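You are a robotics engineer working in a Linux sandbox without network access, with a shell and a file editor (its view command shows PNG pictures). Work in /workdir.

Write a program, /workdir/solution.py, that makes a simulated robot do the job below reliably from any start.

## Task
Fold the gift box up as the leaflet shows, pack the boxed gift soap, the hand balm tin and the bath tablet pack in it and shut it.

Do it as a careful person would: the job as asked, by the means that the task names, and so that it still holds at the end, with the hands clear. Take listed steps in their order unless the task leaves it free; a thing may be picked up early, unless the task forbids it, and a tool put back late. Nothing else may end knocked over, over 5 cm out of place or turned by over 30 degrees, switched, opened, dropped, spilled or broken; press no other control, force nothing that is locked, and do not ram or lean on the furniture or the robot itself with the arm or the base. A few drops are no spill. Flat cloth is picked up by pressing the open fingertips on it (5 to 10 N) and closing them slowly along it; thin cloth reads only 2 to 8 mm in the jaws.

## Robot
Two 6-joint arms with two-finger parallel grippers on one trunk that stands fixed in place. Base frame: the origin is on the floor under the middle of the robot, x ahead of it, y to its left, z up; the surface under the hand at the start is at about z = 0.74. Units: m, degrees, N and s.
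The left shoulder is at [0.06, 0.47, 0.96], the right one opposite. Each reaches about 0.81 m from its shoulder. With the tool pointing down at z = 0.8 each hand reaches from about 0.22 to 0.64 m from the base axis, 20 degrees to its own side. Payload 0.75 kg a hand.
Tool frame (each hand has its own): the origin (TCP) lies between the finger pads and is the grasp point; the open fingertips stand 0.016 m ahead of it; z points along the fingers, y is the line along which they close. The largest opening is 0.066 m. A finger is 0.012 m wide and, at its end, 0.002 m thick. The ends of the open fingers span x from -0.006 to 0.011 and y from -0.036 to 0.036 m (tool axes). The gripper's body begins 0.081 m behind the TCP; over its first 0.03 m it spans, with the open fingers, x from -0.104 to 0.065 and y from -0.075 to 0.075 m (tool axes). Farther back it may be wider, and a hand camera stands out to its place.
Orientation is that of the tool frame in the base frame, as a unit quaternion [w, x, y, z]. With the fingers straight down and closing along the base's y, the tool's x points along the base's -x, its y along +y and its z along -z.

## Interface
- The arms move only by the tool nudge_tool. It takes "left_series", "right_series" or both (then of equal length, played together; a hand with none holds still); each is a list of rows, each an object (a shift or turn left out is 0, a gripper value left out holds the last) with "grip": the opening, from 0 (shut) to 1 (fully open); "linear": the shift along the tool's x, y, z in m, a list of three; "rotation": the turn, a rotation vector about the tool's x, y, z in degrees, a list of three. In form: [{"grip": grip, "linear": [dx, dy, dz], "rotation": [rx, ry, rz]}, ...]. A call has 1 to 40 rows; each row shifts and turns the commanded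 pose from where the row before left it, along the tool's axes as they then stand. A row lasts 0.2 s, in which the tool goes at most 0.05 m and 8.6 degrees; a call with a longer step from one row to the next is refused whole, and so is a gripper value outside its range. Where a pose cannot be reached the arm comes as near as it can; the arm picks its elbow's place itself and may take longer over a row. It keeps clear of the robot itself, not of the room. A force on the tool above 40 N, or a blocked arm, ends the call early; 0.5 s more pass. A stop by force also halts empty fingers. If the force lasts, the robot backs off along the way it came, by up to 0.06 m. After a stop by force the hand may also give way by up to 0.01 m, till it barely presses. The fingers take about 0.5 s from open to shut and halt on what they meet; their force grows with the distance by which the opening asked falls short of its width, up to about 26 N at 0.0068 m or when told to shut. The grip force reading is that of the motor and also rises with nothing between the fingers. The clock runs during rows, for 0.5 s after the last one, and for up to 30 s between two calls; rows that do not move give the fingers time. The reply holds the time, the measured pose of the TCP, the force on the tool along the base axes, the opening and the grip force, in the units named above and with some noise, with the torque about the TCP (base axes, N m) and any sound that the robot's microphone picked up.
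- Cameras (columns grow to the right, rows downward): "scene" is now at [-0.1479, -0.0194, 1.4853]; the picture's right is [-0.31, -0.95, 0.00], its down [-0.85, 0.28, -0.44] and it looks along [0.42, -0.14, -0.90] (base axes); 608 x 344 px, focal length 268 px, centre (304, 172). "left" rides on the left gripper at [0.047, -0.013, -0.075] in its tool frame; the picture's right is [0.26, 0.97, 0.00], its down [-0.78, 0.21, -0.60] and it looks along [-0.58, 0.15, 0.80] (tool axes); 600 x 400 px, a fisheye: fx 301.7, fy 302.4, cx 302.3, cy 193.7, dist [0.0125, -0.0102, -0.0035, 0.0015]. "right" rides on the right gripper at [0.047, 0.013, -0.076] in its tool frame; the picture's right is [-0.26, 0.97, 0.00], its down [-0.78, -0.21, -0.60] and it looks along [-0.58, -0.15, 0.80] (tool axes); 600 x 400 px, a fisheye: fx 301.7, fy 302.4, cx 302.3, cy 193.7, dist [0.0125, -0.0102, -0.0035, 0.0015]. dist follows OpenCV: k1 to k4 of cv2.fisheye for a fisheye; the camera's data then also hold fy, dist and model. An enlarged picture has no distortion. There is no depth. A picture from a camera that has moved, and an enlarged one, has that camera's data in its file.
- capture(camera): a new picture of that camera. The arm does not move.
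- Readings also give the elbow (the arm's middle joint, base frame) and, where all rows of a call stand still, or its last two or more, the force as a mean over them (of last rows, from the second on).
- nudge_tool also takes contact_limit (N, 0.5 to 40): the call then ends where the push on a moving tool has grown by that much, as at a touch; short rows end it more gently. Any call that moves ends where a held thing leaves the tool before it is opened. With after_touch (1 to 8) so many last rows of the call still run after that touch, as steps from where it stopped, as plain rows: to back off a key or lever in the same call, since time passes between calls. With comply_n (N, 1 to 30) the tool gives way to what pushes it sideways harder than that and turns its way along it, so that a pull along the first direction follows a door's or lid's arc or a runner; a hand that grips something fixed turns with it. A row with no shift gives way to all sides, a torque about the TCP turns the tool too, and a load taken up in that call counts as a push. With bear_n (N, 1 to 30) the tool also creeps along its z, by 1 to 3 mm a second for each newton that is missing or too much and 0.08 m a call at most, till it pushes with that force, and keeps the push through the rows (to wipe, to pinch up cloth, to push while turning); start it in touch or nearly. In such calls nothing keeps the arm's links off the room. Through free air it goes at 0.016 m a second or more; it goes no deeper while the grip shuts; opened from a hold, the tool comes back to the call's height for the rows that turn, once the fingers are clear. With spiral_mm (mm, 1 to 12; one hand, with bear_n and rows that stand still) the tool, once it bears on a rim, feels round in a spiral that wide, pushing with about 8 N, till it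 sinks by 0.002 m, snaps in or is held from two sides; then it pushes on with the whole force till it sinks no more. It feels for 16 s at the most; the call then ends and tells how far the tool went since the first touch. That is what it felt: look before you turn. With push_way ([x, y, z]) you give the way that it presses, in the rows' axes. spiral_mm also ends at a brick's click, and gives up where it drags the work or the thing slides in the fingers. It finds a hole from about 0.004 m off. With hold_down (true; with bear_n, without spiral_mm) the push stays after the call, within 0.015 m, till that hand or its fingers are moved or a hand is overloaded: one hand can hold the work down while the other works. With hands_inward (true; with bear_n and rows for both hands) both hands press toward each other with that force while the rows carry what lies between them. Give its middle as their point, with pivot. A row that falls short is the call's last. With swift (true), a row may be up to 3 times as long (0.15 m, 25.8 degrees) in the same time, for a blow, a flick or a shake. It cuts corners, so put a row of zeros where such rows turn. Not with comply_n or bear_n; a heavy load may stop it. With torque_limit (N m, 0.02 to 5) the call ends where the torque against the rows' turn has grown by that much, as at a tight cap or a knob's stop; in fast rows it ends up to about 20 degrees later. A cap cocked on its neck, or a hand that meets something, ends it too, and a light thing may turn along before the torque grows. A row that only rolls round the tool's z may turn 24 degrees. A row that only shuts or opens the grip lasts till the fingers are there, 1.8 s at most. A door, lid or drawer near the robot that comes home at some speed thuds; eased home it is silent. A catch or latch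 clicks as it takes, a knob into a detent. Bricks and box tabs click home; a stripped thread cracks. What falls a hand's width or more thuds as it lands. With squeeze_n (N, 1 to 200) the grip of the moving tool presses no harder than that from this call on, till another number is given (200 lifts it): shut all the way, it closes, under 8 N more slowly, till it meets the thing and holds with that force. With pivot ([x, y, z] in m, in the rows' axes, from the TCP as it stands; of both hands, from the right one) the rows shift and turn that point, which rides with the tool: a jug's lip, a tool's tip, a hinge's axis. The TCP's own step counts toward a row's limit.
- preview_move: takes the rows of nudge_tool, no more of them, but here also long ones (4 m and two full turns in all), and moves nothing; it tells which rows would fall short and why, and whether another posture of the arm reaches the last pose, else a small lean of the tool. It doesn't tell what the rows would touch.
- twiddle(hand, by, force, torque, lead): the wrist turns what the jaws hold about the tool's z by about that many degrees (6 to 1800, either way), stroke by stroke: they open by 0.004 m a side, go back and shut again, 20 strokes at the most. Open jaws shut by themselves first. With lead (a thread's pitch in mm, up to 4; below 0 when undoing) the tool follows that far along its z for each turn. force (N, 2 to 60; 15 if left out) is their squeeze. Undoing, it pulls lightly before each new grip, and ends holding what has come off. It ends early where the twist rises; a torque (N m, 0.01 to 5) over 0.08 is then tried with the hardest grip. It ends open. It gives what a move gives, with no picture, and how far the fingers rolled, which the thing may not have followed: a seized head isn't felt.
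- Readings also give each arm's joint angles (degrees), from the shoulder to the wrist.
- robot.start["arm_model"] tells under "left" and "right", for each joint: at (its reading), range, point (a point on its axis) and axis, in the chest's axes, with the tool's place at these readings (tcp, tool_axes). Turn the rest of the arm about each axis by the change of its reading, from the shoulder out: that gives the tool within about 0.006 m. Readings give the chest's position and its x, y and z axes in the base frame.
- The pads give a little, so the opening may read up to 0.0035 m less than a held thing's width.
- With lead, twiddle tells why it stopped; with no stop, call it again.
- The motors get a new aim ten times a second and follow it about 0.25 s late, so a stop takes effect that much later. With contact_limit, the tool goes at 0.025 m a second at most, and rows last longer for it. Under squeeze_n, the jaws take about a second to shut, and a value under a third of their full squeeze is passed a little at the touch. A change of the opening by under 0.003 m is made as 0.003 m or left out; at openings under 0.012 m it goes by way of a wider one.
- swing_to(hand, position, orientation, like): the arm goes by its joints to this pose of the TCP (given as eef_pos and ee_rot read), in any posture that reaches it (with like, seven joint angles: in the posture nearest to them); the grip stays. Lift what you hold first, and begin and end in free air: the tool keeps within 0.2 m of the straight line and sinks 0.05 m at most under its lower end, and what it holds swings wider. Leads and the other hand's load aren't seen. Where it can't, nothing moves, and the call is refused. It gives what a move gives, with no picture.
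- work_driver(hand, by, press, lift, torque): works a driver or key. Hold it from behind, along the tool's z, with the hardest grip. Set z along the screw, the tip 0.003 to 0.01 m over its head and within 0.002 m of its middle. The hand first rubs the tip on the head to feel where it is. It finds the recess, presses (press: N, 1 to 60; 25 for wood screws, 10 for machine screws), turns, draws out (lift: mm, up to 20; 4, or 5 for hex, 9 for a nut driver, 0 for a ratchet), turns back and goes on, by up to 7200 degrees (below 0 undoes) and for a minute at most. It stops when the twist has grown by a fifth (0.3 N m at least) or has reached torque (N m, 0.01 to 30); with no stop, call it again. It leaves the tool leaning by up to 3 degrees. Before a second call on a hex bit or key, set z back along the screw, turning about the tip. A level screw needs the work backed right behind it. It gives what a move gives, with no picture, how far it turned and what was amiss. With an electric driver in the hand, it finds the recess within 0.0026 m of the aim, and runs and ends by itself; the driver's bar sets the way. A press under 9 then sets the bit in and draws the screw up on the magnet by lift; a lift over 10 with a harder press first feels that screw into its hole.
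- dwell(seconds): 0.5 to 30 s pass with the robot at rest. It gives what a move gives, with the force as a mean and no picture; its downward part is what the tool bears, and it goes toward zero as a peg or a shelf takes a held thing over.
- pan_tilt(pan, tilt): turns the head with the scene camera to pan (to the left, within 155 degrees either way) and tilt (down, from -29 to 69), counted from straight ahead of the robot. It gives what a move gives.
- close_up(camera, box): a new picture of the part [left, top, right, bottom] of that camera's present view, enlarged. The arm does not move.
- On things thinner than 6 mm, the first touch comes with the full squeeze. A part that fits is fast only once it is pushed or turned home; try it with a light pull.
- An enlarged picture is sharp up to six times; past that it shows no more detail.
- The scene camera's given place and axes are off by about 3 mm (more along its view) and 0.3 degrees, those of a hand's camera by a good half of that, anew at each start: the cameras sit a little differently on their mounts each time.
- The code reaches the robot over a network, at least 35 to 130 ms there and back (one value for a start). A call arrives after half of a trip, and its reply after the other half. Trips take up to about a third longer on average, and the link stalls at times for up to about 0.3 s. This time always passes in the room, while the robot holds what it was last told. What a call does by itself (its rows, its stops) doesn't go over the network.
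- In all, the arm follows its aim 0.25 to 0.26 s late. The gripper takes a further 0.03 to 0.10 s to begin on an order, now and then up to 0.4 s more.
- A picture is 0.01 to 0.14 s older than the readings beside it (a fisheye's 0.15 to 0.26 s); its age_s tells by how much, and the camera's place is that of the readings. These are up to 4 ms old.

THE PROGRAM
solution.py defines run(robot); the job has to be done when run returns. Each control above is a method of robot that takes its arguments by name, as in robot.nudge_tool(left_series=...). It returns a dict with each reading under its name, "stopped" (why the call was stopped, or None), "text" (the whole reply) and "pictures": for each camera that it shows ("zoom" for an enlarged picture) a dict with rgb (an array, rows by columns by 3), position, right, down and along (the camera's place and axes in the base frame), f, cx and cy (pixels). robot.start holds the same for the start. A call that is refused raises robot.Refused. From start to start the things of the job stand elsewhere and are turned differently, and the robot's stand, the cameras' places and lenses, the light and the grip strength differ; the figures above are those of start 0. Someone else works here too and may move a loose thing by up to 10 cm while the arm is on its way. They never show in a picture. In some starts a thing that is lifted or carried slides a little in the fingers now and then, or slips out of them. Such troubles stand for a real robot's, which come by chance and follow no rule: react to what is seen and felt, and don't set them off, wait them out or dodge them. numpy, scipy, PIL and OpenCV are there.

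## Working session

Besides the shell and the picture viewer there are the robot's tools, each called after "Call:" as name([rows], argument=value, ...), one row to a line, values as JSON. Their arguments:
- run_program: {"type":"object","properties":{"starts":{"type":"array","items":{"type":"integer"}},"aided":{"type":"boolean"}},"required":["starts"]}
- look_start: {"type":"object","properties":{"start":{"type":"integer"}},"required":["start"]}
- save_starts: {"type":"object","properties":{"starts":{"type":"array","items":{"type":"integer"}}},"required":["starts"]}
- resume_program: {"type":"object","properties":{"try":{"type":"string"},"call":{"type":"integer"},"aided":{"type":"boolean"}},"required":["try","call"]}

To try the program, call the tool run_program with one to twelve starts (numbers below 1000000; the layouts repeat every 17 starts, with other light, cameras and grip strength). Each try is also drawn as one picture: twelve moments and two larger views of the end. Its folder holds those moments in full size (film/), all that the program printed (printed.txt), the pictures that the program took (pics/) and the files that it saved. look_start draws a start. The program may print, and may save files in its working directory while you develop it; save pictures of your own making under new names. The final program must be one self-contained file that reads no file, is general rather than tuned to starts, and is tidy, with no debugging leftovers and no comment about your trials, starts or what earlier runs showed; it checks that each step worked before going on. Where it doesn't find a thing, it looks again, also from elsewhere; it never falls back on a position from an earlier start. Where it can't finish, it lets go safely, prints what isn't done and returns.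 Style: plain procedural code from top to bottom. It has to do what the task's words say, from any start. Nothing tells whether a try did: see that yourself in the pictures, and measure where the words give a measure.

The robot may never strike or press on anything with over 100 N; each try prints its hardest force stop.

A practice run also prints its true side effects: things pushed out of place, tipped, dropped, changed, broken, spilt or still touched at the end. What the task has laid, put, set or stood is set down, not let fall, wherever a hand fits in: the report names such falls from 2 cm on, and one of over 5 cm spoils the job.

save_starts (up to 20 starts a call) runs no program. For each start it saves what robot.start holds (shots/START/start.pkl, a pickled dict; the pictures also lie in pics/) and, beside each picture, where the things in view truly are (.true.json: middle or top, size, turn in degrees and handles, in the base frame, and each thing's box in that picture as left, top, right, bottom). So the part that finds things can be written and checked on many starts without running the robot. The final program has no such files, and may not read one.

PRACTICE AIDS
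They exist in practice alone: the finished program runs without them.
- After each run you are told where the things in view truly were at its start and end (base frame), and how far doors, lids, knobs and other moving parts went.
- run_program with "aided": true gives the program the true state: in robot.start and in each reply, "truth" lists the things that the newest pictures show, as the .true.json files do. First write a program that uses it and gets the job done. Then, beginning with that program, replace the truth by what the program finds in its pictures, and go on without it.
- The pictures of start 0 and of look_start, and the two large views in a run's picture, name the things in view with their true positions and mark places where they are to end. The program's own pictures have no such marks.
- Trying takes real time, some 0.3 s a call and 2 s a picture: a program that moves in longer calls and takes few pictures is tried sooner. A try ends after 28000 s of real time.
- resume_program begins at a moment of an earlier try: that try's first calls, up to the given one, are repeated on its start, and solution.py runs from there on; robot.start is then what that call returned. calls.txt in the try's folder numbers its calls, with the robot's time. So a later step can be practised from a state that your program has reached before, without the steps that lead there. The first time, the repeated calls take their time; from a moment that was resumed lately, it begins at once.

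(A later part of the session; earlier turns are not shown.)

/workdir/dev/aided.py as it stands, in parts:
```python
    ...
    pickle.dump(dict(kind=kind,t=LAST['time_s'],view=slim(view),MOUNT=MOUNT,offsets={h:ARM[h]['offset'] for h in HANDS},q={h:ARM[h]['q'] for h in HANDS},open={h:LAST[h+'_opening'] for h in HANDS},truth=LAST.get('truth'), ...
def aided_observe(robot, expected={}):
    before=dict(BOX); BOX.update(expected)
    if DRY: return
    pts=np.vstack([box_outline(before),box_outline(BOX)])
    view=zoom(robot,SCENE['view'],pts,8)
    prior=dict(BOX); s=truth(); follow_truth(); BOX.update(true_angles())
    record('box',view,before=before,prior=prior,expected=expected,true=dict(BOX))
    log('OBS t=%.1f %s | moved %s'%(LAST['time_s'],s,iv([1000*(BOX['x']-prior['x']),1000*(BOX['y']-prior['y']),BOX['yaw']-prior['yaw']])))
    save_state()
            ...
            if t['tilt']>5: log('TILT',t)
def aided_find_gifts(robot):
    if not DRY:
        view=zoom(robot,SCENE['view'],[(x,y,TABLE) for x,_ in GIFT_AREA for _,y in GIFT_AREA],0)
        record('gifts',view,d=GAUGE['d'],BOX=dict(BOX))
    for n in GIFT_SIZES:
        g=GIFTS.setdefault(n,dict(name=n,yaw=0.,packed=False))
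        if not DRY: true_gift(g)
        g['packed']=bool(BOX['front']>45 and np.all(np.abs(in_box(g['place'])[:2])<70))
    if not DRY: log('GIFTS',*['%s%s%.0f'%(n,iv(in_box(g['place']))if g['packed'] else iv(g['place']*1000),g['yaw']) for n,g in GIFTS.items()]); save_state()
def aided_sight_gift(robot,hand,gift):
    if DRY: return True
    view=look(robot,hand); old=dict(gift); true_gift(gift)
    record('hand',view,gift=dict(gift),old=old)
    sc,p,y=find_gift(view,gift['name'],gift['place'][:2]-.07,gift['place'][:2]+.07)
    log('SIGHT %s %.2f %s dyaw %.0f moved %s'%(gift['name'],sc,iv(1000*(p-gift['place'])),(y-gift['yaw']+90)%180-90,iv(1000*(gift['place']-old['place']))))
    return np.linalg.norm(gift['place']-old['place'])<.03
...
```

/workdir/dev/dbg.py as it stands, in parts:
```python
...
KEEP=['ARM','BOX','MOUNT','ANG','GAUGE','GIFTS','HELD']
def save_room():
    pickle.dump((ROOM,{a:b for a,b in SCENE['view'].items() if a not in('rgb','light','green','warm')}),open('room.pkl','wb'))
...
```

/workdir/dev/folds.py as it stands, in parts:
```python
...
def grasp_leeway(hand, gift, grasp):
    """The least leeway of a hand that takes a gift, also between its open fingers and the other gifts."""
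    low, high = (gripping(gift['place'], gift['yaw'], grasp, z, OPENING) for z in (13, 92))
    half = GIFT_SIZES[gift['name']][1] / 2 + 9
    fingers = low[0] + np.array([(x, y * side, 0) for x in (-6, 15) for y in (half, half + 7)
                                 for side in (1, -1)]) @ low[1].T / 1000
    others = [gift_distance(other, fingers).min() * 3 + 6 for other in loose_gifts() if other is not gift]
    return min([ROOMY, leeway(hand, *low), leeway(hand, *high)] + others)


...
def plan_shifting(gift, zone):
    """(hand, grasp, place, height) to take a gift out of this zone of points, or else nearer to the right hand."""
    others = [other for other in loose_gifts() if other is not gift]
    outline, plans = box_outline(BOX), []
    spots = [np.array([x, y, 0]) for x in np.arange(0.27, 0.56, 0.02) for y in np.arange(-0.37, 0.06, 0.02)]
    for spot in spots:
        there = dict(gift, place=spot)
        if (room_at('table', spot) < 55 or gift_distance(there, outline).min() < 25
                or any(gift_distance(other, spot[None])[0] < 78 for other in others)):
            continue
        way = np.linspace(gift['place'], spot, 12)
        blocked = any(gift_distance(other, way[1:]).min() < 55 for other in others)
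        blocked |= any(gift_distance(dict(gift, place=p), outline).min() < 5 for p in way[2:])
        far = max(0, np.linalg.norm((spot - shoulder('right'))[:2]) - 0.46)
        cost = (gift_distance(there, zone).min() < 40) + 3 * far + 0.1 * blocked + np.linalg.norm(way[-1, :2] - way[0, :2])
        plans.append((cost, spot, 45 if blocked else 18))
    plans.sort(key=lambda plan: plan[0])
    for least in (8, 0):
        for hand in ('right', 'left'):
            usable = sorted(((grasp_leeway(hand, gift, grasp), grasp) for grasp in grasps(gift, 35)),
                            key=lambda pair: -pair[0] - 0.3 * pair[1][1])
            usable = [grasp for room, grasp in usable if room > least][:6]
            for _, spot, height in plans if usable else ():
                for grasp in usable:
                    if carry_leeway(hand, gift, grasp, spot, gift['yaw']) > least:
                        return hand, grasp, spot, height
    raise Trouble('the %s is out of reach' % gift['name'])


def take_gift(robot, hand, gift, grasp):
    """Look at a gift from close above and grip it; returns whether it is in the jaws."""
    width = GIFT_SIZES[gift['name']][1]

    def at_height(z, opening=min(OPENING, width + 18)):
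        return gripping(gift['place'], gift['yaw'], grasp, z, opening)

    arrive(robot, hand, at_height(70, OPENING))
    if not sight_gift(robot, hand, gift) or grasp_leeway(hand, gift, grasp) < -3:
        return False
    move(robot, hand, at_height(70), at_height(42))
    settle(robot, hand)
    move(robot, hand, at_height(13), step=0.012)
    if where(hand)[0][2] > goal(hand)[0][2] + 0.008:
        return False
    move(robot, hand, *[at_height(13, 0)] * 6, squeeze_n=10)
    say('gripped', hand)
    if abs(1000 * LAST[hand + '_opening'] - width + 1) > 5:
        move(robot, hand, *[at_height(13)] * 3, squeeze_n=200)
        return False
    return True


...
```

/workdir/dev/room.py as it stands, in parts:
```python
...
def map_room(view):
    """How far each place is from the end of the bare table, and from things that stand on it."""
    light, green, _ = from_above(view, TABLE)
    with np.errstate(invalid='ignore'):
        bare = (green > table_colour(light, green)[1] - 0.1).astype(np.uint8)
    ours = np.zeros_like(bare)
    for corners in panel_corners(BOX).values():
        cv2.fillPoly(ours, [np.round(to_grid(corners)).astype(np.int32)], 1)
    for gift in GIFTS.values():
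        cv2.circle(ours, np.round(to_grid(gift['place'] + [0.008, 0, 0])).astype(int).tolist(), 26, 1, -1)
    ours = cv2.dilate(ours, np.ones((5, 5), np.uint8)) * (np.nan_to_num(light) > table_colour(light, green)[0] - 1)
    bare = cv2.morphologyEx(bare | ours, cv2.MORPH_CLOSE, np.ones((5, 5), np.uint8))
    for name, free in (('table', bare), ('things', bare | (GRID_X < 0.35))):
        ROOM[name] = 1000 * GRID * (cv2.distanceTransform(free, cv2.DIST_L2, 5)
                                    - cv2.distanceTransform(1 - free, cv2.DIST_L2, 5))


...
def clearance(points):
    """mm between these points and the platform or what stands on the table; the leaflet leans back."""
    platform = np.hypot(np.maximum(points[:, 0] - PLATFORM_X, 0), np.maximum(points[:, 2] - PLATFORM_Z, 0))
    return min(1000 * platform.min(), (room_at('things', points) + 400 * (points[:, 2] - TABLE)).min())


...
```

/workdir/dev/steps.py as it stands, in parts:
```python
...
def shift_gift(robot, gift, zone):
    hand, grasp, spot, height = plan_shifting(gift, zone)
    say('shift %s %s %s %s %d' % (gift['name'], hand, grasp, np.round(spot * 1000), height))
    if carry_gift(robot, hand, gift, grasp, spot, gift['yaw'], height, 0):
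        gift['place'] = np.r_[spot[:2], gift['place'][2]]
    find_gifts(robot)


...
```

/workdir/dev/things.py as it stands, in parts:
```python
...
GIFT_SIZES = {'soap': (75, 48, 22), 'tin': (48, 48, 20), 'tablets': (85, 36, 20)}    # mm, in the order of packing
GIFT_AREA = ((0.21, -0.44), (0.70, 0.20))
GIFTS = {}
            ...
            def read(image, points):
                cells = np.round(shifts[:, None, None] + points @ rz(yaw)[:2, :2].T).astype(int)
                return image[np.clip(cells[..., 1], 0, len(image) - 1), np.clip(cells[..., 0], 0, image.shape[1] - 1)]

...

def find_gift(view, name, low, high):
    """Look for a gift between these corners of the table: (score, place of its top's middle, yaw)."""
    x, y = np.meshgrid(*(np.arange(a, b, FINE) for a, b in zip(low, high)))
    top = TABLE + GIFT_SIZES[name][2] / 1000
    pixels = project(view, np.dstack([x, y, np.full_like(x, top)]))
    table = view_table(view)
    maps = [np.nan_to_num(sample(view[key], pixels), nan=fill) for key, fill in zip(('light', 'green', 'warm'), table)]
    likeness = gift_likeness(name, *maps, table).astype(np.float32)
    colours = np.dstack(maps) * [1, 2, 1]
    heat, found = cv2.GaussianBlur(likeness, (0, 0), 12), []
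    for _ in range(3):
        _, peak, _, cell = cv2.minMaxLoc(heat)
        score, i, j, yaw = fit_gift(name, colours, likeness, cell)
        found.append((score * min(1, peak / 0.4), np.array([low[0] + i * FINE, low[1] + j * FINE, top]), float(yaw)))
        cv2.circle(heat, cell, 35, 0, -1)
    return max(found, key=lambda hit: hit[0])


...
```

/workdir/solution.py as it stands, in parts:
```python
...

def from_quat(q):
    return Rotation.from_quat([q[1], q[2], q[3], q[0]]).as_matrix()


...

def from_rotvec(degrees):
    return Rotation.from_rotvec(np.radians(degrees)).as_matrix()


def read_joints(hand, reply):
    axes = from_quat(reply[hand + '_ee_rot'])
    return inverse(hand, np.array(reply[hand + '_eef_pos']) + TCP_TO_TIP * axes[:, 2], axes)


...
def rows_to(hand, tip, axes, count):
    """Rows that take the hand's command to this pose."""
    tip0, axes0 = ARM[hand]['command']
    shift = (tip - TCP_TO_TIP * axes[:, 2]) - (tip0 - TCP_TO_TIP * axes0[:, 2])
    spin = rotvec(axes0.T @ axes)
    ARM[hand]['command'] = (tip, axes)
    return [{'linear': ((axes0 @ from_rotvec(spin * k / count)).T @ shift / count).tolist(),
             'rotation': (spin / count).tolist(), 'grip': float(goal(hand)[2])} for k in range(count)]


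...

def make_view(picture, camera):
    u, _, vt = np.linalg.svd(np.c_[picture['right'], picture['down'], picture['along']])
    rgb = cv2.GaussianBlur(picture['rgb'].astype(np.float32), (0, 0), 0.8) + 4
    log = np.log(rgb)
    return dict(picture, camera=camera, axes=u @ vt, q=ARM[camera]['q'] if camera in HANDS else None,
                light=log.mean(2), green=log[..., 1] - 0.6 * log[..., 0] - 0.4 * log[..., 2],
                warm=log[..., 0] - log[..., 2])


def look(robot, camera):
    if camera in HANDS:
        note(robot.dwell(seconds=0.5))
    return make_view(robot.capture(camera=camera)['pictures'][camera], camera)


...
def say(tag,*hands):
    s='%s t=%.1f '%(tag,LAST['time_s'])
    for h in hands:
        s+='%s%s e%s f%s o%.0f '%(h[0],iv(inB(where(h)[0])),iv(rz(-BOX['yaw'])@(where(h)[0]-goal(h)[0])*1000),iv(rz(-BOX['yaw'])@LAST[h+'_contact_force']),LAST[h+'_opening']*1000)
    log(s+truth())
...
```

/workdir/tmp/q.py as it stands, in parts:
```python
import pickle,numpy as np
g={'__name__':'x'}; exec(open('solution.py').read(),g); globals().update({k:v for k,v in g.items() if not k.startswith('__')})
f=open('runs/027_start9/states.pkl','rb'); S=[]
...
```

```bash
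cd /workdir && cat > mk <<'E'
#!/usr/bin/env python3
"""mk EXP [aided=1] [steps=a:b] [run=PREFIX t=TIME] [dry=0,1,2]"""
import sys,os,glob,pickle,base64,zlib,subprocess,numpy as np
os.chdir('/workdir'); exp=sys.argv[1]; o=dict(a.split('=') for a in sys.argv[2:])
parts=['kin','motion','model','vision','setup','things','hands','room','track','folds','steps','dbg','aided',exp]
a,b=(o.get('steps',':').split(':'))
src=''
for p in parts:
    if p=='aided': src+='\nAIDED=%s; FIRST=%s; LAST_STEP=%s\n'%(o.get('aided','1'),a or 0,b or 99)
    if os.path.exists('dev/%s.py'%p): src+=open('dev/%s.py'%p).read()
if 'run' in o:
    d=glob.glob('runs/%s*'%o['run'])[0]
    f=open(d+'/states.pkl','rb'); S=[]
    while f.peek(1): S.append(pickle.load(f))
    t,st=min(S[::-1],key=lambda s:abs(s[0]-float(o['t'])))
    room,view=pickle.load(open(d+'/room.pkl','rb'))
    st['ROOM']={k:np.clip(v,-120,120).round().astype('i1') for k,v in room.items()}; st['SCENE']={'view':view}
    src+='\nSTATE=%r\n'%base64.b64encode(zlib.compress(pickle.dumps(st)))
    c=[l.split() for l in open(d+'/calls.txt') if l[0].isdigit()]
    print('resume',d[5:],'call',[(l[0],l[2]) for l in c if abs(float(l[1])-t)<.06],t)
open('solution.py','w').write(src); compile(src,'solution.py','exec')
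if 'run' in o and 'dry' not in o: os.system('python3 dev/dry.py 2>&1 | tail -24')
ps=[subprocess.Popen(['python3','dev/dry.py',s]+(['v'] if 'v' in o else []),stdout=subprocess.PIPE,stderr=subprocess.STDOUT,text=True) for s in o.get('dry','').split(',') if s]
for p in ps: print(p.communicate()[0].rstrip()[-3500:])
E
chmod +x mk; cat > dev/dry.py <<'E'
"""Runs solution.py against a stand-in that only integrates the rows (catches reach errors, typos and near misses)."""
import pickle,numpy as np,sys,os,json,glob,time
from scipy.spatial import cKDTree
os.environ['DRY']='1'; os.environ['OMP_NUM_THREADS']='1'
g={'__name__':'dry'}; exec(compile(open('solution.py').read(),'solution.py','exec'),g); os.chdir('tmp')
st=pickle.load(open('../shots/0/start.pkl','rb')); VERB='v' in sys.argv
g['log']=lambda *a:None
def boxpts(x,y,z,d=8):
    P=np.stack(np.meshgrid(*[np.linspace(a,b,max(2,int((b-a)/d)+1)) for a,b in (x,y,z)],indexing='ij'),-1)
    m=np.ones(P.shape[:3],bool); m[1:-1,1:-1,1:-1]=False
    return P[m]
BODY=np.vstack([boxpts((-30,32),(-75,75),(-127,-90),15),boxpts((30,65),(-28,28),(-108,-85),15),boxpts((-115,-55),(-23,23),(-155,-105),15),boxpts((-60,-20),(-23,23),(-160,-127),15),boxpts((-32,32),(-32,32),(-235,-127),20)])
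FING=np.vstack([boxpts((-1.5-.27*d,10.3+.27*d),(0,min(27,2+.36*d)),(-d,-d),12) for d in range(0,86,10)])
def cloud(h,tip,R,grip):
    f=FING+[0,grip*33,0]; f=np.vstack([f,f*[1,-1,1]])
    el,wr=g['links'](h,g['inverse'](h,tip,R))[:2]
    fore=np.vstack([wr+(el-wr)*t+.03*np.vstack([np.eye(3),-np.eye(3)]) for t in np.linspace(0,1,10)])
    return tip+f@R.T/1000,np.vstack([tip+BODY@R.T/1000,fore])
W={}; AT={}; CACHE={}
def card():
    k=tuple(g['BOX'].values())
    if CACHE.get('k')!=k:
        P=[c+(np.roll(c,-1,0)-c)*t for c in g['panel_corners'](g['BOX']).values() for t in np.arange(0,1,.05)]
        CACHE.update(k=k,t=cKDTree(np.vstack(P)))
    return CACHE['t']
def worst(k,v,p=None):
    if v<W.get(k,1e9): W[k]=v; AT[k]='' if p is None else g['iv'](g['in_box'](p))
def check(over={},tag=''):
    if not all('goal' in g['ARM'][h] for h in g['HANDS']) or not g['ROOM']: return
    C={h:cloud(h,*over.get(h,g['goal'](h)[:2]),g['goal'](h)[2]) for h in g['HANDS']}
    a,b=(np.vstack(C[h]) for h in g['HANDS'])
    d=cKDTree(a).query(b,distance_upper_bound=.03)[0]; worst(tag+'hands',d.min()*1000-16,b[d.argmin()])
    for h in (over or C):
        body=C[h][1]; P=np.vstack(C[h])
        worst(tag+h+' table',(body[:,2].min()-.74)*1000-15)
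        d=np.hypot(np.maximum(P[:,0]-.165,0),np.maximum(P[:,2]-.833,0)); worst(tag+h+' platform',d.min()*1000-10,P[d.argmin()])
        d=g['room_at']('things',P)+550*(P[:,2]-.74); d[P[:,2]>1.0]=99; worst(tag+h+' leaflet',d.min()-8,P[d.argmin()])
        Q=P if over else body
        d=card().query(Q,distance_upper_bound=.04)[0]; worst(tag+h+' card',d.min()*1000-(20 if over else 10),Q[d.argmin()])
        if not over:
            q=g['inverse'](h,*g['goal'](h)[:2]); worst(h+' q4',q[4]-14); worst(h+' stretch',q[2]-40)
            k=(h,'q'); 
            if k in CACHE: worst(h+' jump',40-np.abs(q-CACHE[k]).max())
            CACHE[k]=q
_rows=g['rows_to']
def rows_to(h,*a): check(); return _rows(h,*a)
g['rows_to']=rows_to
def flush(tag):
    bad={k:str(round(v))+AT[k] for k,v in W.items() if v<-.5}
    if bad: print('  NEAR before',tag,bad)
    W.clear()
def say(tag,*h):
    flush(tag)
    if not h and VERB: print(tag)
    if tag=='pressed': g['CLICKS'].extend([0,0])
    if tag.startswith('plan') and float(tag.split('->')[1].split()[0])<8 and not VERB: print(' ',tag)
g['say']=say
_drag=g['drag']
def drag(robot,x,y,yaw):
    B=g['BOX']; here=np.array([B['x'],B['y'],B['yaw']]); c=[]
    for p in np.linspace(here,(x,y,yaw),15):
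        P=g['box_outline'](dict(B,x=p[0],y=p[1],yaw=p[2])); c.append((g['room_at']('things',P).min(),min([99]+[g['gift_distance'](k,P).min() for k in g['loose_gifts']()])))
    c=np.array(c); worst('drag things',c[:,0].min()-min(6,c[0,0]-1)); worst('drag gifts',c[:,1].min()-8)
    CACHE['drags']=CACHE.get('drags',0)+1
    _drag(robot,x,y,yaw)
g['drag']=drag
class Fake:
    class Refused(Exception): pass
    def __init__(s): s.start=st; s.r=dict(st); s.n=0; s.pics=0
    def _set(s,h,p,R):
        if g['inverse'](h,p+.016*R[:,2],R) is None: worst('command out of reach '+h,-1,p)
        s.__dict__['c'+h]=(p,R)
    def _ret(s,dt):
        for h in g['HANDS']:
            if 'aim' in g['ARM'][h]:
                t,R=g['forward'](h,g['ARM'][h]['aim']); s.r[h+'_eef_pos']=(t-.016*R[:,2]).tolist(); s.r[h+'_ee_rot']=g['to_quat'](R)
        s.r['time_s']+=dt; s.n+=1; return dict(s.r)
    def load(s,A):
        for h in A:
            p,R=A[h]['command']; s._set(h,p-.016*R[:,2],R)
    def swing_to(s,hand,position,orientation,like=None):
        A=g['ARM'][hand]
        for q in np.linspace(A['q'],A['aim'],14)[1:-1]: check({hand:g['forward'](hand,q+A['offset'])},'swing ')
        CACHE.pop((hand,'q'),None)
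        s._set(hand,np.array(position),g['from_quat'](orientation)); return s._ret(2)
    def nudge_tool(s,**k):
        for h in ('left','right'):
            rows=k.get(h+'_series')
            if rows:
                n=len(rows); assert n<=40
                for w in rows:
                    p,R=s.__dict__['c'+h]
                    assert np.linalg.norm(w.get('linear',0))<=.05 and np.linalg.norm(w.get('rotation',0))<=8.6 and 0<=w['grip']<=1
                    s._set(h,p+R@w.get('linear',[0,0,0]),R@g['from_rotvec'](w.get('rotation',[0,0,0])))
                    s.r[h+'_opening']=w['grip']*.066
                    if w['grip']==0 and g['GIFTS']:
                        k_=min(g['GIFTS'].values(),key=lambda k:np.linalg.norm(k['place']-p))
                        if 'squeeze_n' in k: s.w=g['GIFT_SIZES'][k_['name']][1]/1000
                        s.r[h+'_opening']=getattr(s,'w',0)
        return s._ret(.2*n+.6)
    def capture(s,camera): s.pics+=1; return s._ret(.1)
    def close_up(s,camera,box): s.pics+=1; r=s._ret(.1); r['pictures']={'zoom':st['pictures']['scene']}; return r
    def pan_tilt(s,**k): return s._ret(1)
    def dwell(s,seconds): return s._ret(seconds)
g['observe'],g['find_gifts'],g['sight_gift']=g['aided_observe'],g['aided_find_gifts'],g['aided_sight_gift']
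f=Fake(); t0=time.time()
if len(sys.argv)>1:
    n=int(sys.argv[1]); print('--- start',n)
    def survey(robot):
        d=pickle.load(open(sorted(glob.glob('../runs/*_start%d/survey.pkl'%n))[-1],'rb'))
        for h in g['HANDS']: g['ARM'][h].update(d['ARM'][h])
        g['BOX'].update(d['BOX']); g['MOUNT'].update(d['MOUNT']); f.load(g['ARM']); g['note'](f.dwell(.5))
        v=g['make_view'](d['items'],'scene')
        for k in g['GIFT_SIZES']:
            _,p,y=g['find_gift'](v,k,*g['GIFT_AREA']); g['GIFTS'][k]=dict(name=k,place=p,yaw=y,packed=False)
        return g['make_view'](d['scene'],'scene'),[],(0,0)
    g['survey']=survey
g['save_room']=lambda:None
try: g['run'](f)
except Exception as e:
    import traceback; flush('fail'); print(' < '.join('%s:%d'%(t.name,t.lineno) for t in traceback.extract_tb(e.__traceback__)[::-1]),repr(e)); print('DRY FAILED')
else: flush('end'); print('dry ok: calls',f.n,'drags',CACHE.get('drags'),'time',round(f.r['time_s']),'cpu',round(time.time()-t0))
E
nproc; time ./mk x_full dry=7 v=1
```

```text
2
--- start 7
clearing the table
shift tablets right (0, 0, 0) [ 430. -250.    0.] 18
shift tin right (0, 0, 0) [ 390. -370.    0.] 45
folding the sides
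plan right: -35 -> 9 at [310.  80.   0.]
plan right: 9 -> 9 at [310.  80.   0.]
plan left: -24 -> 12 at [400.  60.   8.]
plan left: 12 -> 12 at [400.  60.   8.]
  NEAR before bent {'hands': '-3(-35,-83,113)'}
  NEAR before folding the ears {'hands': '-1(-35,-83,113)'}
folding the ears
plan front ear: 15 -> 16 at [380.  60.   4.]
plan front ear: -100 -> 22 at [310.  20. -12.]
plan front ear: 22 -> 22 at [310.  20. -12.]
  NEAR before plan back ear: 2 -> 21 at [340.  50.   8.] {'right q4': '-2'}
plan back ear: 2 -> 21 at [340.  50.   8.]
  NEAR before plan back ear: 21 -> 21 at [340.  50.   8.] {'right q4': '-2'}
plan back ear: 21 -> 21 at [340.  50.   8.]
plan back ear: -8 -> 14 at [390.  30.   4.]
plan back ear: 14 -> 14 at [390.  30.   4.]
folding the front wall
plan front: 15 -> 22 at [380.  30.   4.]
  NEAR before rolled {'right card': '-1(-42,-155,94)', 'hands': '-3(-11,-1,129)'}
  NEAR before squeezed {'hands': '-3(-11,8,99)', 'right card': '-1(-42,-158,95)'}
  NEAR before drawn {'hands': '-2(-11,-8,114)', 'right card': '-1(-42,-158,95)'}
  NEAR before pressed {'hands': '-2(-11,0,133)', 'right card': '-1(-42,-158,95)'}
raising the back wall
plan lid: -18 -> 11 at [340. -20.   0.]
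plan lid: 11 -> 11 at [340. -20.   0.]
bending the wings
plan lid: -13 -> 13 at [360. -50.  20.]
plan lid: 13 -> 13 at [360. -50.  20.]
  NEAR before wing bent {'left card': '-7(52,282,156)'}
plan lid: 16 -> 22 at [360. -50.  12.]
  NEAR before pushed {'left card': '-8(46,284,153)'}
  NEAR before crimped {'left card': '-8(20,284,153)'}
  NEAR before plan lid: -5 -> 22 at [390.   0.  -4.] {'left card': '-3(20,283,146)'}
plan lid: -5 -> 22 at [390.   0.  -4.]
  NEAR before plan lid: 22 -> 22 at [390.   0.  -4.] {'right card': '-2(-36,-89,58)'}
plan lid: 22 -> 22 at [390.   0.  -4.]
  NEAR before wing bent {'left card': '-4(18,279,158)'}
plan lid: 22 -> 22 at [390.   0.   0.]
  NEAR before pushed {'left card': '-8(-39,284,153)'}
  NEAR before crimped {'left card': '-8(-14,284,153)'}
  NEAR before bending the flap {'left card': '-3(-72,283,146)'}
bending the flap
plan lid: 16 -> 22 at [370.  30.   0.]
  NEAR before flap bent {'left card': '-7(74,147,106)'}
  NEAR before packing the gifts {'left card': '-7(74,170,125)'}
packing the gifts
plan lid: 10 -> 17 at [350. -10.   0.]
plan lid: 17 -> 17 at [350. -10.   0.]
pack soap 17 (180, -20, 180)
pack tin 21 (90, -15, 0)
pack tablets 22 (0, 0, 0)
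shutting the lid
dry ok: calls 291 drags 9 time 570 cpu 12
real	0m12.027s
user	0m12.161s
sys	0m0.088s
```

```bash
cd /workdir && ls && ls dev && wc -l dev/*.py && cat mk && cat dev/kin.py dev/motion.py
```

```text
__pycache__
dev
mk
old
pics
runs
shots
solution.py
start0
tmp
aided.py
base0.py
dbg.py
dry.py
folds.py
hands.py
kin.py
kin0.py
lib.py
model.py
motion.py
room.py
setup.py
show.py
steps.py
tgift.py
things.py
vision.py
x_full.py
   40 dev/aided.py
   30 dev/base0.py
   67 dev/dbg.py
  122 dev/dry.py
  398 dev/folds.py
  168 dev/hands.py
  107 dev/kin.py
   11 dev/kin0.py
   12 dev/lib.py
   98 dev/model.py
  181 dev/motion.py
   87 dev/room.py
   36 dev/setup.py
   19 dev/show.py
  172 dev/steps.py
   12 dev/tgift.py
   86 dev/things.py
  183 dev/vision.py
   10 dev/x_full.py
 1839 total
#!/usr/bin/env python3
"""mk EXP [aided=1] [steps=a:b] [run=PREFIX t=TIME] [dry=0,1,2]"""
import sys,os,glob,pickle,base64,zlib,subprocess,numpy as np
os.chdir('/workdir'); exp=sys.argv[1]; o=dict(a.split('=') for a in sys.argv[2:])
parts=['kin','motion','model','vision','setup','things','hands','room','track','folds','steps','dbg','aided',exp]
a,b=(o.get('steps',':').split(':'))
src=''
for p in parts:
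    if p=='aided': src+='\nAIDED=%s; FIRST=%s; LAST_STEP=%s\n'%(o.get('aided','1'),a or 0,b or 99)
    if os.path.exists('dev/%s.py'%p): src+=open('dev/%s.py'%p).read()
if 'run' in o:
    d=glob.glob('runs/%s*'%o['run'])[0]
    f=open(d+'/states.pkl','rb'); S=[]
    while f.peek(1): S.append(pickle.load(f))
    t,st=min(S[::-1],key=lambda s:abs(s[0]-float(o['t'])))
    room,view=pickle.load(open(d+'/room.pkl','rb'))
    st['ROOM']={k:np.clip(v,-120,120).round().astype('i1') for k,v in room.items()}; st['SCENE']={'view':view}
    src+='\nSTATE=%r\n'%base64.b64encode(zlib.compress(pickle.dumps(st)))
    c=[l.split() for l in open(d+'/calls.txt') if l[0].isdigit()]
    print('resume',d[5:],'call',[(l[0],l[2]) for l in c if abs(float(l[1])-t)<.06],t)
open('solution.py','w').write(src); compile(src,'solution.py','exec')
if 'run' in o and 'dry' not in o: os.system('python3 dev/dry.py 2>&1 | tail -24')
ps=[subprocess.Popen(['python3','dev/dry.py',s]+(['v'] if 'v' in o else []),stdout=subprocess.PIPE,stderr=subprocess.STDOUT,text=True) for s in o.get('dry','').split(',') if s]
for p in ps: print(p.communicate()[0].rstrip()[-3500:])
import re

import cv2
import numpy as np
from scipy.spatial.transform import Rotation

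# ---------------------------------------------------------------- kinematics
HANDS = ('left', 'right')
MIRROR = {'left': -1.0, 'right': 1.0}
UPPER_ARM, FOREARM, WRIST_TO_TCP, TCP_TO_TIP = np.hypot(0.3, 0.05955), 0.3, 0.2, 0.016
ELBOW_SET = np.degrees(np.arctan2(0.05955, 0.3))
LOW = np.array([-175., -104., 2., -175., 10., -175.])
HIGH = np.array([175., 70., 178., 175., 126., 175.])
FLANGE = np.array([[0., 0., 1.], [0., 1., 0.], [-1., 0., 0.]])
EX, EY, EZ = np.eye(3)


def unit(v):
    v = np.asarray(v, float)
    return v / np.linalg.norm(v)


def cos_sin(degrees):
    return np.cos(np.radians(degrees)), np.sin(np.radians(degrees))


def turn(axis, degrees):
    x, y, z = unit(axis)
    k = np.array([[0, -z, y], [z, 0, -x], [-y, x, 0]])
    a = np.radians(degrees)
    return np.eye(3) + np.sin(a) * k + (1 - np.cos(a)) * k @ k


def rx(degrees):
    c, s = cos_sin(degrees)
    return np.array([[1, 0, 0], [0, c, -s], [0, s, c]])


def ry(degrees):
    c, s = cos_sin(degrees)
    return np.array([[c, 0, s], [0, 1, 0], [-s, 0, c]])


def rz(degrees):
    c, s = cos_sin(degrees)
    return np.array([[c, -s, 0], [s, c, 0], [0, 0, 1]])


def shoulder(hand):
    return np.array([0.06, -0.47 * MIRROR[hand], 0.96])


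def links(hand, q):
    """Elbow, wrist, fingertip and tool axes for six joint angles."""
    m = MIRROR[hand]
    base = rz(m * q[0])
    elbow = shoulder(hand) + UPPER_ARM * base @ ry(q[1] + ELBOW_SET)[:, 2]
    fore = base @ ry(q[1] + q[2] - 90)
    wrist = elbow + FOREARM * fore[:, 0]
    axes = fore @ rx(m * q[3]) @ ry(q[4]) @ rx(m * q[5]) @ FLANGE
    return elbow, wrist, wrist + (WRIST_TO_TCP + TCP_TO_TIP) * axes[:, 2], axes


def forward(hand, q):
    return links(hand, q)[2:]


def inverse(hand, tip, axes):
    """Joint angles (elbow up, wrist bent down) for a fingertip pose, or None beyond the arm's length."""
    m = MIRROR[hand]
    d = tip - (WRIST_TO_TCP + TCP_TO_TIP) * axes[:, 2] - shoulder(hand)
    span = np.linalg.norm(d)
    if not 0.08 < span < UPPER_ARM + FOREARM:
        return None
    azimuth = np.degrees(np.arctan2(d[1], d[0]))
    slope = np.degrees(np.arcsin(d[2] / span))
    at_shoulder = np.degrees(np.arccos((UPPER_ARM ** 2 + span ** 2 - FOREARM ** 2) / (2 * UPPER_ARM * span)))
    at_wrist = np.degrees(np.arccos((FOREARM ** 2 + span ** 2 - UPPER_ARM ** 2) / (2 * FOREARM * span)))
    q1 = 90 - slope - at_shoulder - ELBOW_SET
    pitch = at_wrist - slope
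    w = (rz(azimuth) @ ry(pitch)).T @ axes @ FLANGE.T
    q4 = np.degrees(np.arccos(np.clip(w[0, 0], -1, 1)))
    q3 = np.degrees(np.arctan2(w[1, 0], -w[2, 0]))
    q5 = np.degrees(np.arctan2(w[0, 1], w[0, 2]))
    return np.array([m * azimuth, q1, pitch + 90 - q1, m * q3, q4, m * q5])


def to_quat(axes):
    x, y, z, w = Rotation.from_matrix(axes).as_quat()
    return [float(w), float(x), float(y), float(z)]


def from_quat(q):
    return Rotation.from_quat([q[1], q[2], q[3], q[0]]).as_matrix()


def rotvec(axes):
    return np.degrees(Rotation.from_matrix(axes).as_rotvec())


def from_rotvec(degrees):
    return Rotation.from_rotvec(np.radians(degrees)).as_matrix()


def read_joints(hand, reply):
    axes = from_quat(reply[hand + '_ee_rot'])
    return inverse(hand, np.array(reply[hand + '_eef_pos']) + TCP_TO_TIP * axes[:, 2], axes)


# ---------------------------------------------------------------- moving the arms
FRICTION = np.array([0.29, 0.62, 0.50, 0.15, 0.15, 0.33])    # degrees by which a moving joint trails
STIFFNESS = np.radians([84., 265., 227., 40., 70., 10.4])    # N m for each degree of a joint's give
ROW_SHIFT, ROW_TURN = 0.048, 8.3
TABLE = 0.74
ARM = {hand: {'offset': np.zeros(6), 'drag': np.zeros(6), 'trim': np.zeros(6)} for hand in HANDS}
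LAST = {}
CLICKS = []


class Trouble(Exception):
    pass


def sag(hand, q):
    """Degrees by which gravity pulls each joint past its command."""
    elbow, wrist, _, axes = links(hand, q)
    m = MIRROR[hand]
    out = rz(m * q[0])[:, 0]
    fore = rz(m * q[0]) @ ry(q[1] + q[2] - 90)
    a, b, c = (elbow - shoulder(hand)) @ out, (wrist - elbow) @ out, 0.1 * axes[:, 2] @ out
    g = np.cross(0.1 * axes[:, 2], -EZ)
    return np.array([0, 2.2 * a + 1.3 * b + 1.35 * c + 0.24, 1.03 * b + 0.57 * c + 0.33,
                     8.3 * m * g @ fore[:, 0], 3.7 * g @ (fore @ rx(m * q[3]))[:, 1], 0])


def note(reply):
    LAST.clear()
    LAST.update(reply)
    for hand in HANDS:
        ARM[hand]['q'] = read_joints(hand, reply)
    for sounds in re.findall(r'heard: (.*)', reply['text']):
        CLICKS.extend([reply['time_s']] * sounds.count('click'))
    return reply


def wait(robot, seconds):
    note(robot.dwell(seconds=seconds))


def where(hand):
    """True fingertip and tool axes."""
    return forward(hand, ARM[hand]['q'] + ARM[hand]['offset'])


def pose(tip, axes, grip=None, push=(0, 0, 0)):
    """Where the fingertips are to be, the opening (0 to 1, None keeps it) and the force that they are to exert."""
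    return np.array(tip, float), axes, grip, np.array(push, float)


def goal(hand):
    """The pose that the hand was last sent to."""
    return ARM[hand]['goal']


def levers(hand, q):
    """How the fingertip moves with each joint, in m a radian."""
    tip = forward(hand, q)[0]
    return np.array([(forward(hand, q + 0.01 * e)[0] - tip) / np.radians(0.01) for e in np.eye(6)])


def felt(hand):
    """The force that the fingertips exert, judged from how far the joints give."""
    arm = ARM[hand]
    give = inverse(hand, *arm['command']) + sag(hand, arm['q']) - arm['q'] - 0.7 * FRICTION * arm['drag']
    per_newton = levers(hand, arm['q']) / STIFFNESS[:, None]
    return np.linalg.lstsq(per_newton / FRICTION[:, None], give / FRICTION, rcond=None)[0]


def joints_for(hand, tip, axes):
    q = inverse(hand, tip, axes)
    if q is None or np.any(q < LOW + 1) or np.any(q > HIGH - 1):
        raise Trouble('the %s hand cannot reach %s %s' % (hand, np.round(tip, 3).tolist(), q))
    return q - ARM[hand]['offset']


def swing(robot, hand, tip, axes):
    arm = ARM[hand]
    q = joints_for(hand, tip, axes)
    arm.update(drag=np.sign(q - arm['q']), aim=q, trim=np.zeros(6))
    arm['goal'] = pose(tip, axes, arm['goal'][2] if 'goal' in arm else 1.0)
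    command = q - sag(hand, q) + FRICTION * arm['drag']
    tip, axes = arm['command'] = forward(hand, command)
    note(robot.swing_to(hand=hand, position=(tip - TCP_TO_TIP * axes[:, 2]).tolist(), orientation=to_quat(axes),
                        like=np.insert(command, 2, 0.0).tolist()))


def rows_to(hand, tip, axes, count):
    """Rows that take the hand's command to this pose."""
    tip0, axes0 = ARM[hand]['command']
    shift = (tip - TCP_TO_TIP * axes[:, 2]) - (tip0 - TCP_TO_TIP * axes0[:, 2])
    spin = rotvec(axes0.T @ axes)
    ARM[hand]['command'] = (tip, axes)
    return [{'linear': ((axes0 @ from_rotvec(spin * k / count)).T @ shift / count).tolist(),
             'rotation': (spin / count).tolist(), 'grip': float(goal(hand)[2])} for k in range(count)]


def take_stock(hand):
    """After a stop the hand's command is the pose that it reads."""
    arm = ARM[hand]
    arm.update(command=forward(hand, arm['q']), aim=arm['q'], drag=np.zeros(6), trim=np.zeros(6),
               goal=pose(*where(hand), goal(hand)[2]))


def play(robot, options=None, carrying=False, **paths):
    """Follow poses, one a row, leading each joint by its friction, its sag and its give under the push."""
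    series, reached = {hand: [] for hand in paths}, []
    for k in range(max(len(path) for path in paths.values())):
        commands, count = {}, 1
        for hand, path in paths.items():
            arm = ARM[hand]
            tip, axes, grip, push = path[min(k, len(path) - 1)]
            q = joints_for(hand, tip, axes)
            aim = q + (levers(hand, q) @ push / STIFFNESS if push.any() else 0)
            arm['drag'] = np.clip(arm['drag'] + (q - arm['aim']) / 0.1, -1, 1)
            arm['aim'], arm['goal'] = q, (tip, axes, goal(hand)[2] if grip is None else grip, push)
            tip, axes = commands[hand] = forward(hand, aim - sag(hand, q) + FRICTION * arm['drag'] + arm['trim'])
            tip0, axes0 = arm['command']
            shift = np.linalg.norm(tip - tip0 - TCP_TO_TIP * (axes[:, 2] - axes0[:, 2]))
            count = max(count, int(np.ceil(max(shift / ROW_SHIFT, np.linalg.norm(rotvec(axes0.T @ axes)) / ROW_TURN))))
        for hand in paths:
            series[hand] += rows_to(hand, *commands[hand], count)
        reached += [k] * count
    for first in range(0, len(reached), 40):
        rows = {hand + '_series': rows[first:first + 40] for hand, rows in series.items()}
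        stopped = note(robot.nudge_tool(**rows, **(options or {})))['stopped']
        if stopped:
            for hand in paths:
                take_stock(hand)
            row = re.search(r'row (\d+)', stopped)
            if carrying or 'left the tool' not in stopped or not row:
                raise Trouble(stopped)
            # Card that gives way between the jaws reads as a lost load: go on from that row.
            k = reached[min(first + int(row[1]), len(reached)) - 1]
            return play(robot, options, **{hand: path[min(k, len(path) - 1):] for hand, path in paths.items()})


def line(start, end, step=0.03, spin=7.0):
    """Poses along the straight way between two poses."""
    way = rotvec(start[1].T @ end[1])
    count = max(1, int(np.ceil(max(np.linalg.norm(end[0] - start[0]) / step, np.linalg.norm(way) / spin,
                                   np.linalg.norm((end[3] - start[3]) * [1, 1, 0.4]) / 2.0))))
    return [(start[0] + (end[0] - start[0]) * k / count, start[1] @ from_rotvec(way * k / count), end[2],
             start[3] + (end[3] - start[3]) * k / count) for k in range(1, count + 1)]


def route(hand, poses, step=0.03, spin=7.0):
    path = [goal(hand)]
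    for target in poses:
        path += line(path[-1], pose(*target), step, spin)
    return path[1:]


def move(robot, hand, *poses, step=0.03, carrying=False, **options):
    play(robot, options, carrying, **{hand: route(hand, poses, step)})


def settle(robot, hand, within=0.001):
    """In free air, take out what is left between the hand and its goal."""
    arm = ARM[hand]
    for _ in range(3):
        if np.linalg.norm(where(hand)[0] - goal(hand)[0]) < within:
            break
        miss = arm['aim'] - arm['q']
        arm['trim'] = np.clip(arm['trim'] + np.where(miss * arm['drag'] > 0, miss, 0), -0.4, 0.4)
        arm['drag'] = np.where(np.abs(miss) > 0.08, np.sign(miss), arm['drag'])
        play(robot, **{hand: [goal(hand)]})


def insist(robot, hand, way, most, within=0.0015):
    """Push harder along this way, up to so many newtons, till the fingertips have got to their goal."""
    for _ in range(4):
        tip, axes, grip, push = goal(hand)
        short = (tip - where(hand)[0]) @ way
        if abs(short) < within or (short > 0 and push @ way >= most - 0.1):
            break
        give = np.radians(1) * np.sum((levers(hand, ARM[hand]['q']) @ way) ** 2 / STIFFNESS)
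        move(robot, hand, (tip, axes, grip, push + way * min(short / give, most - push @ way)))
    return goal(hand)[3] @ way
```

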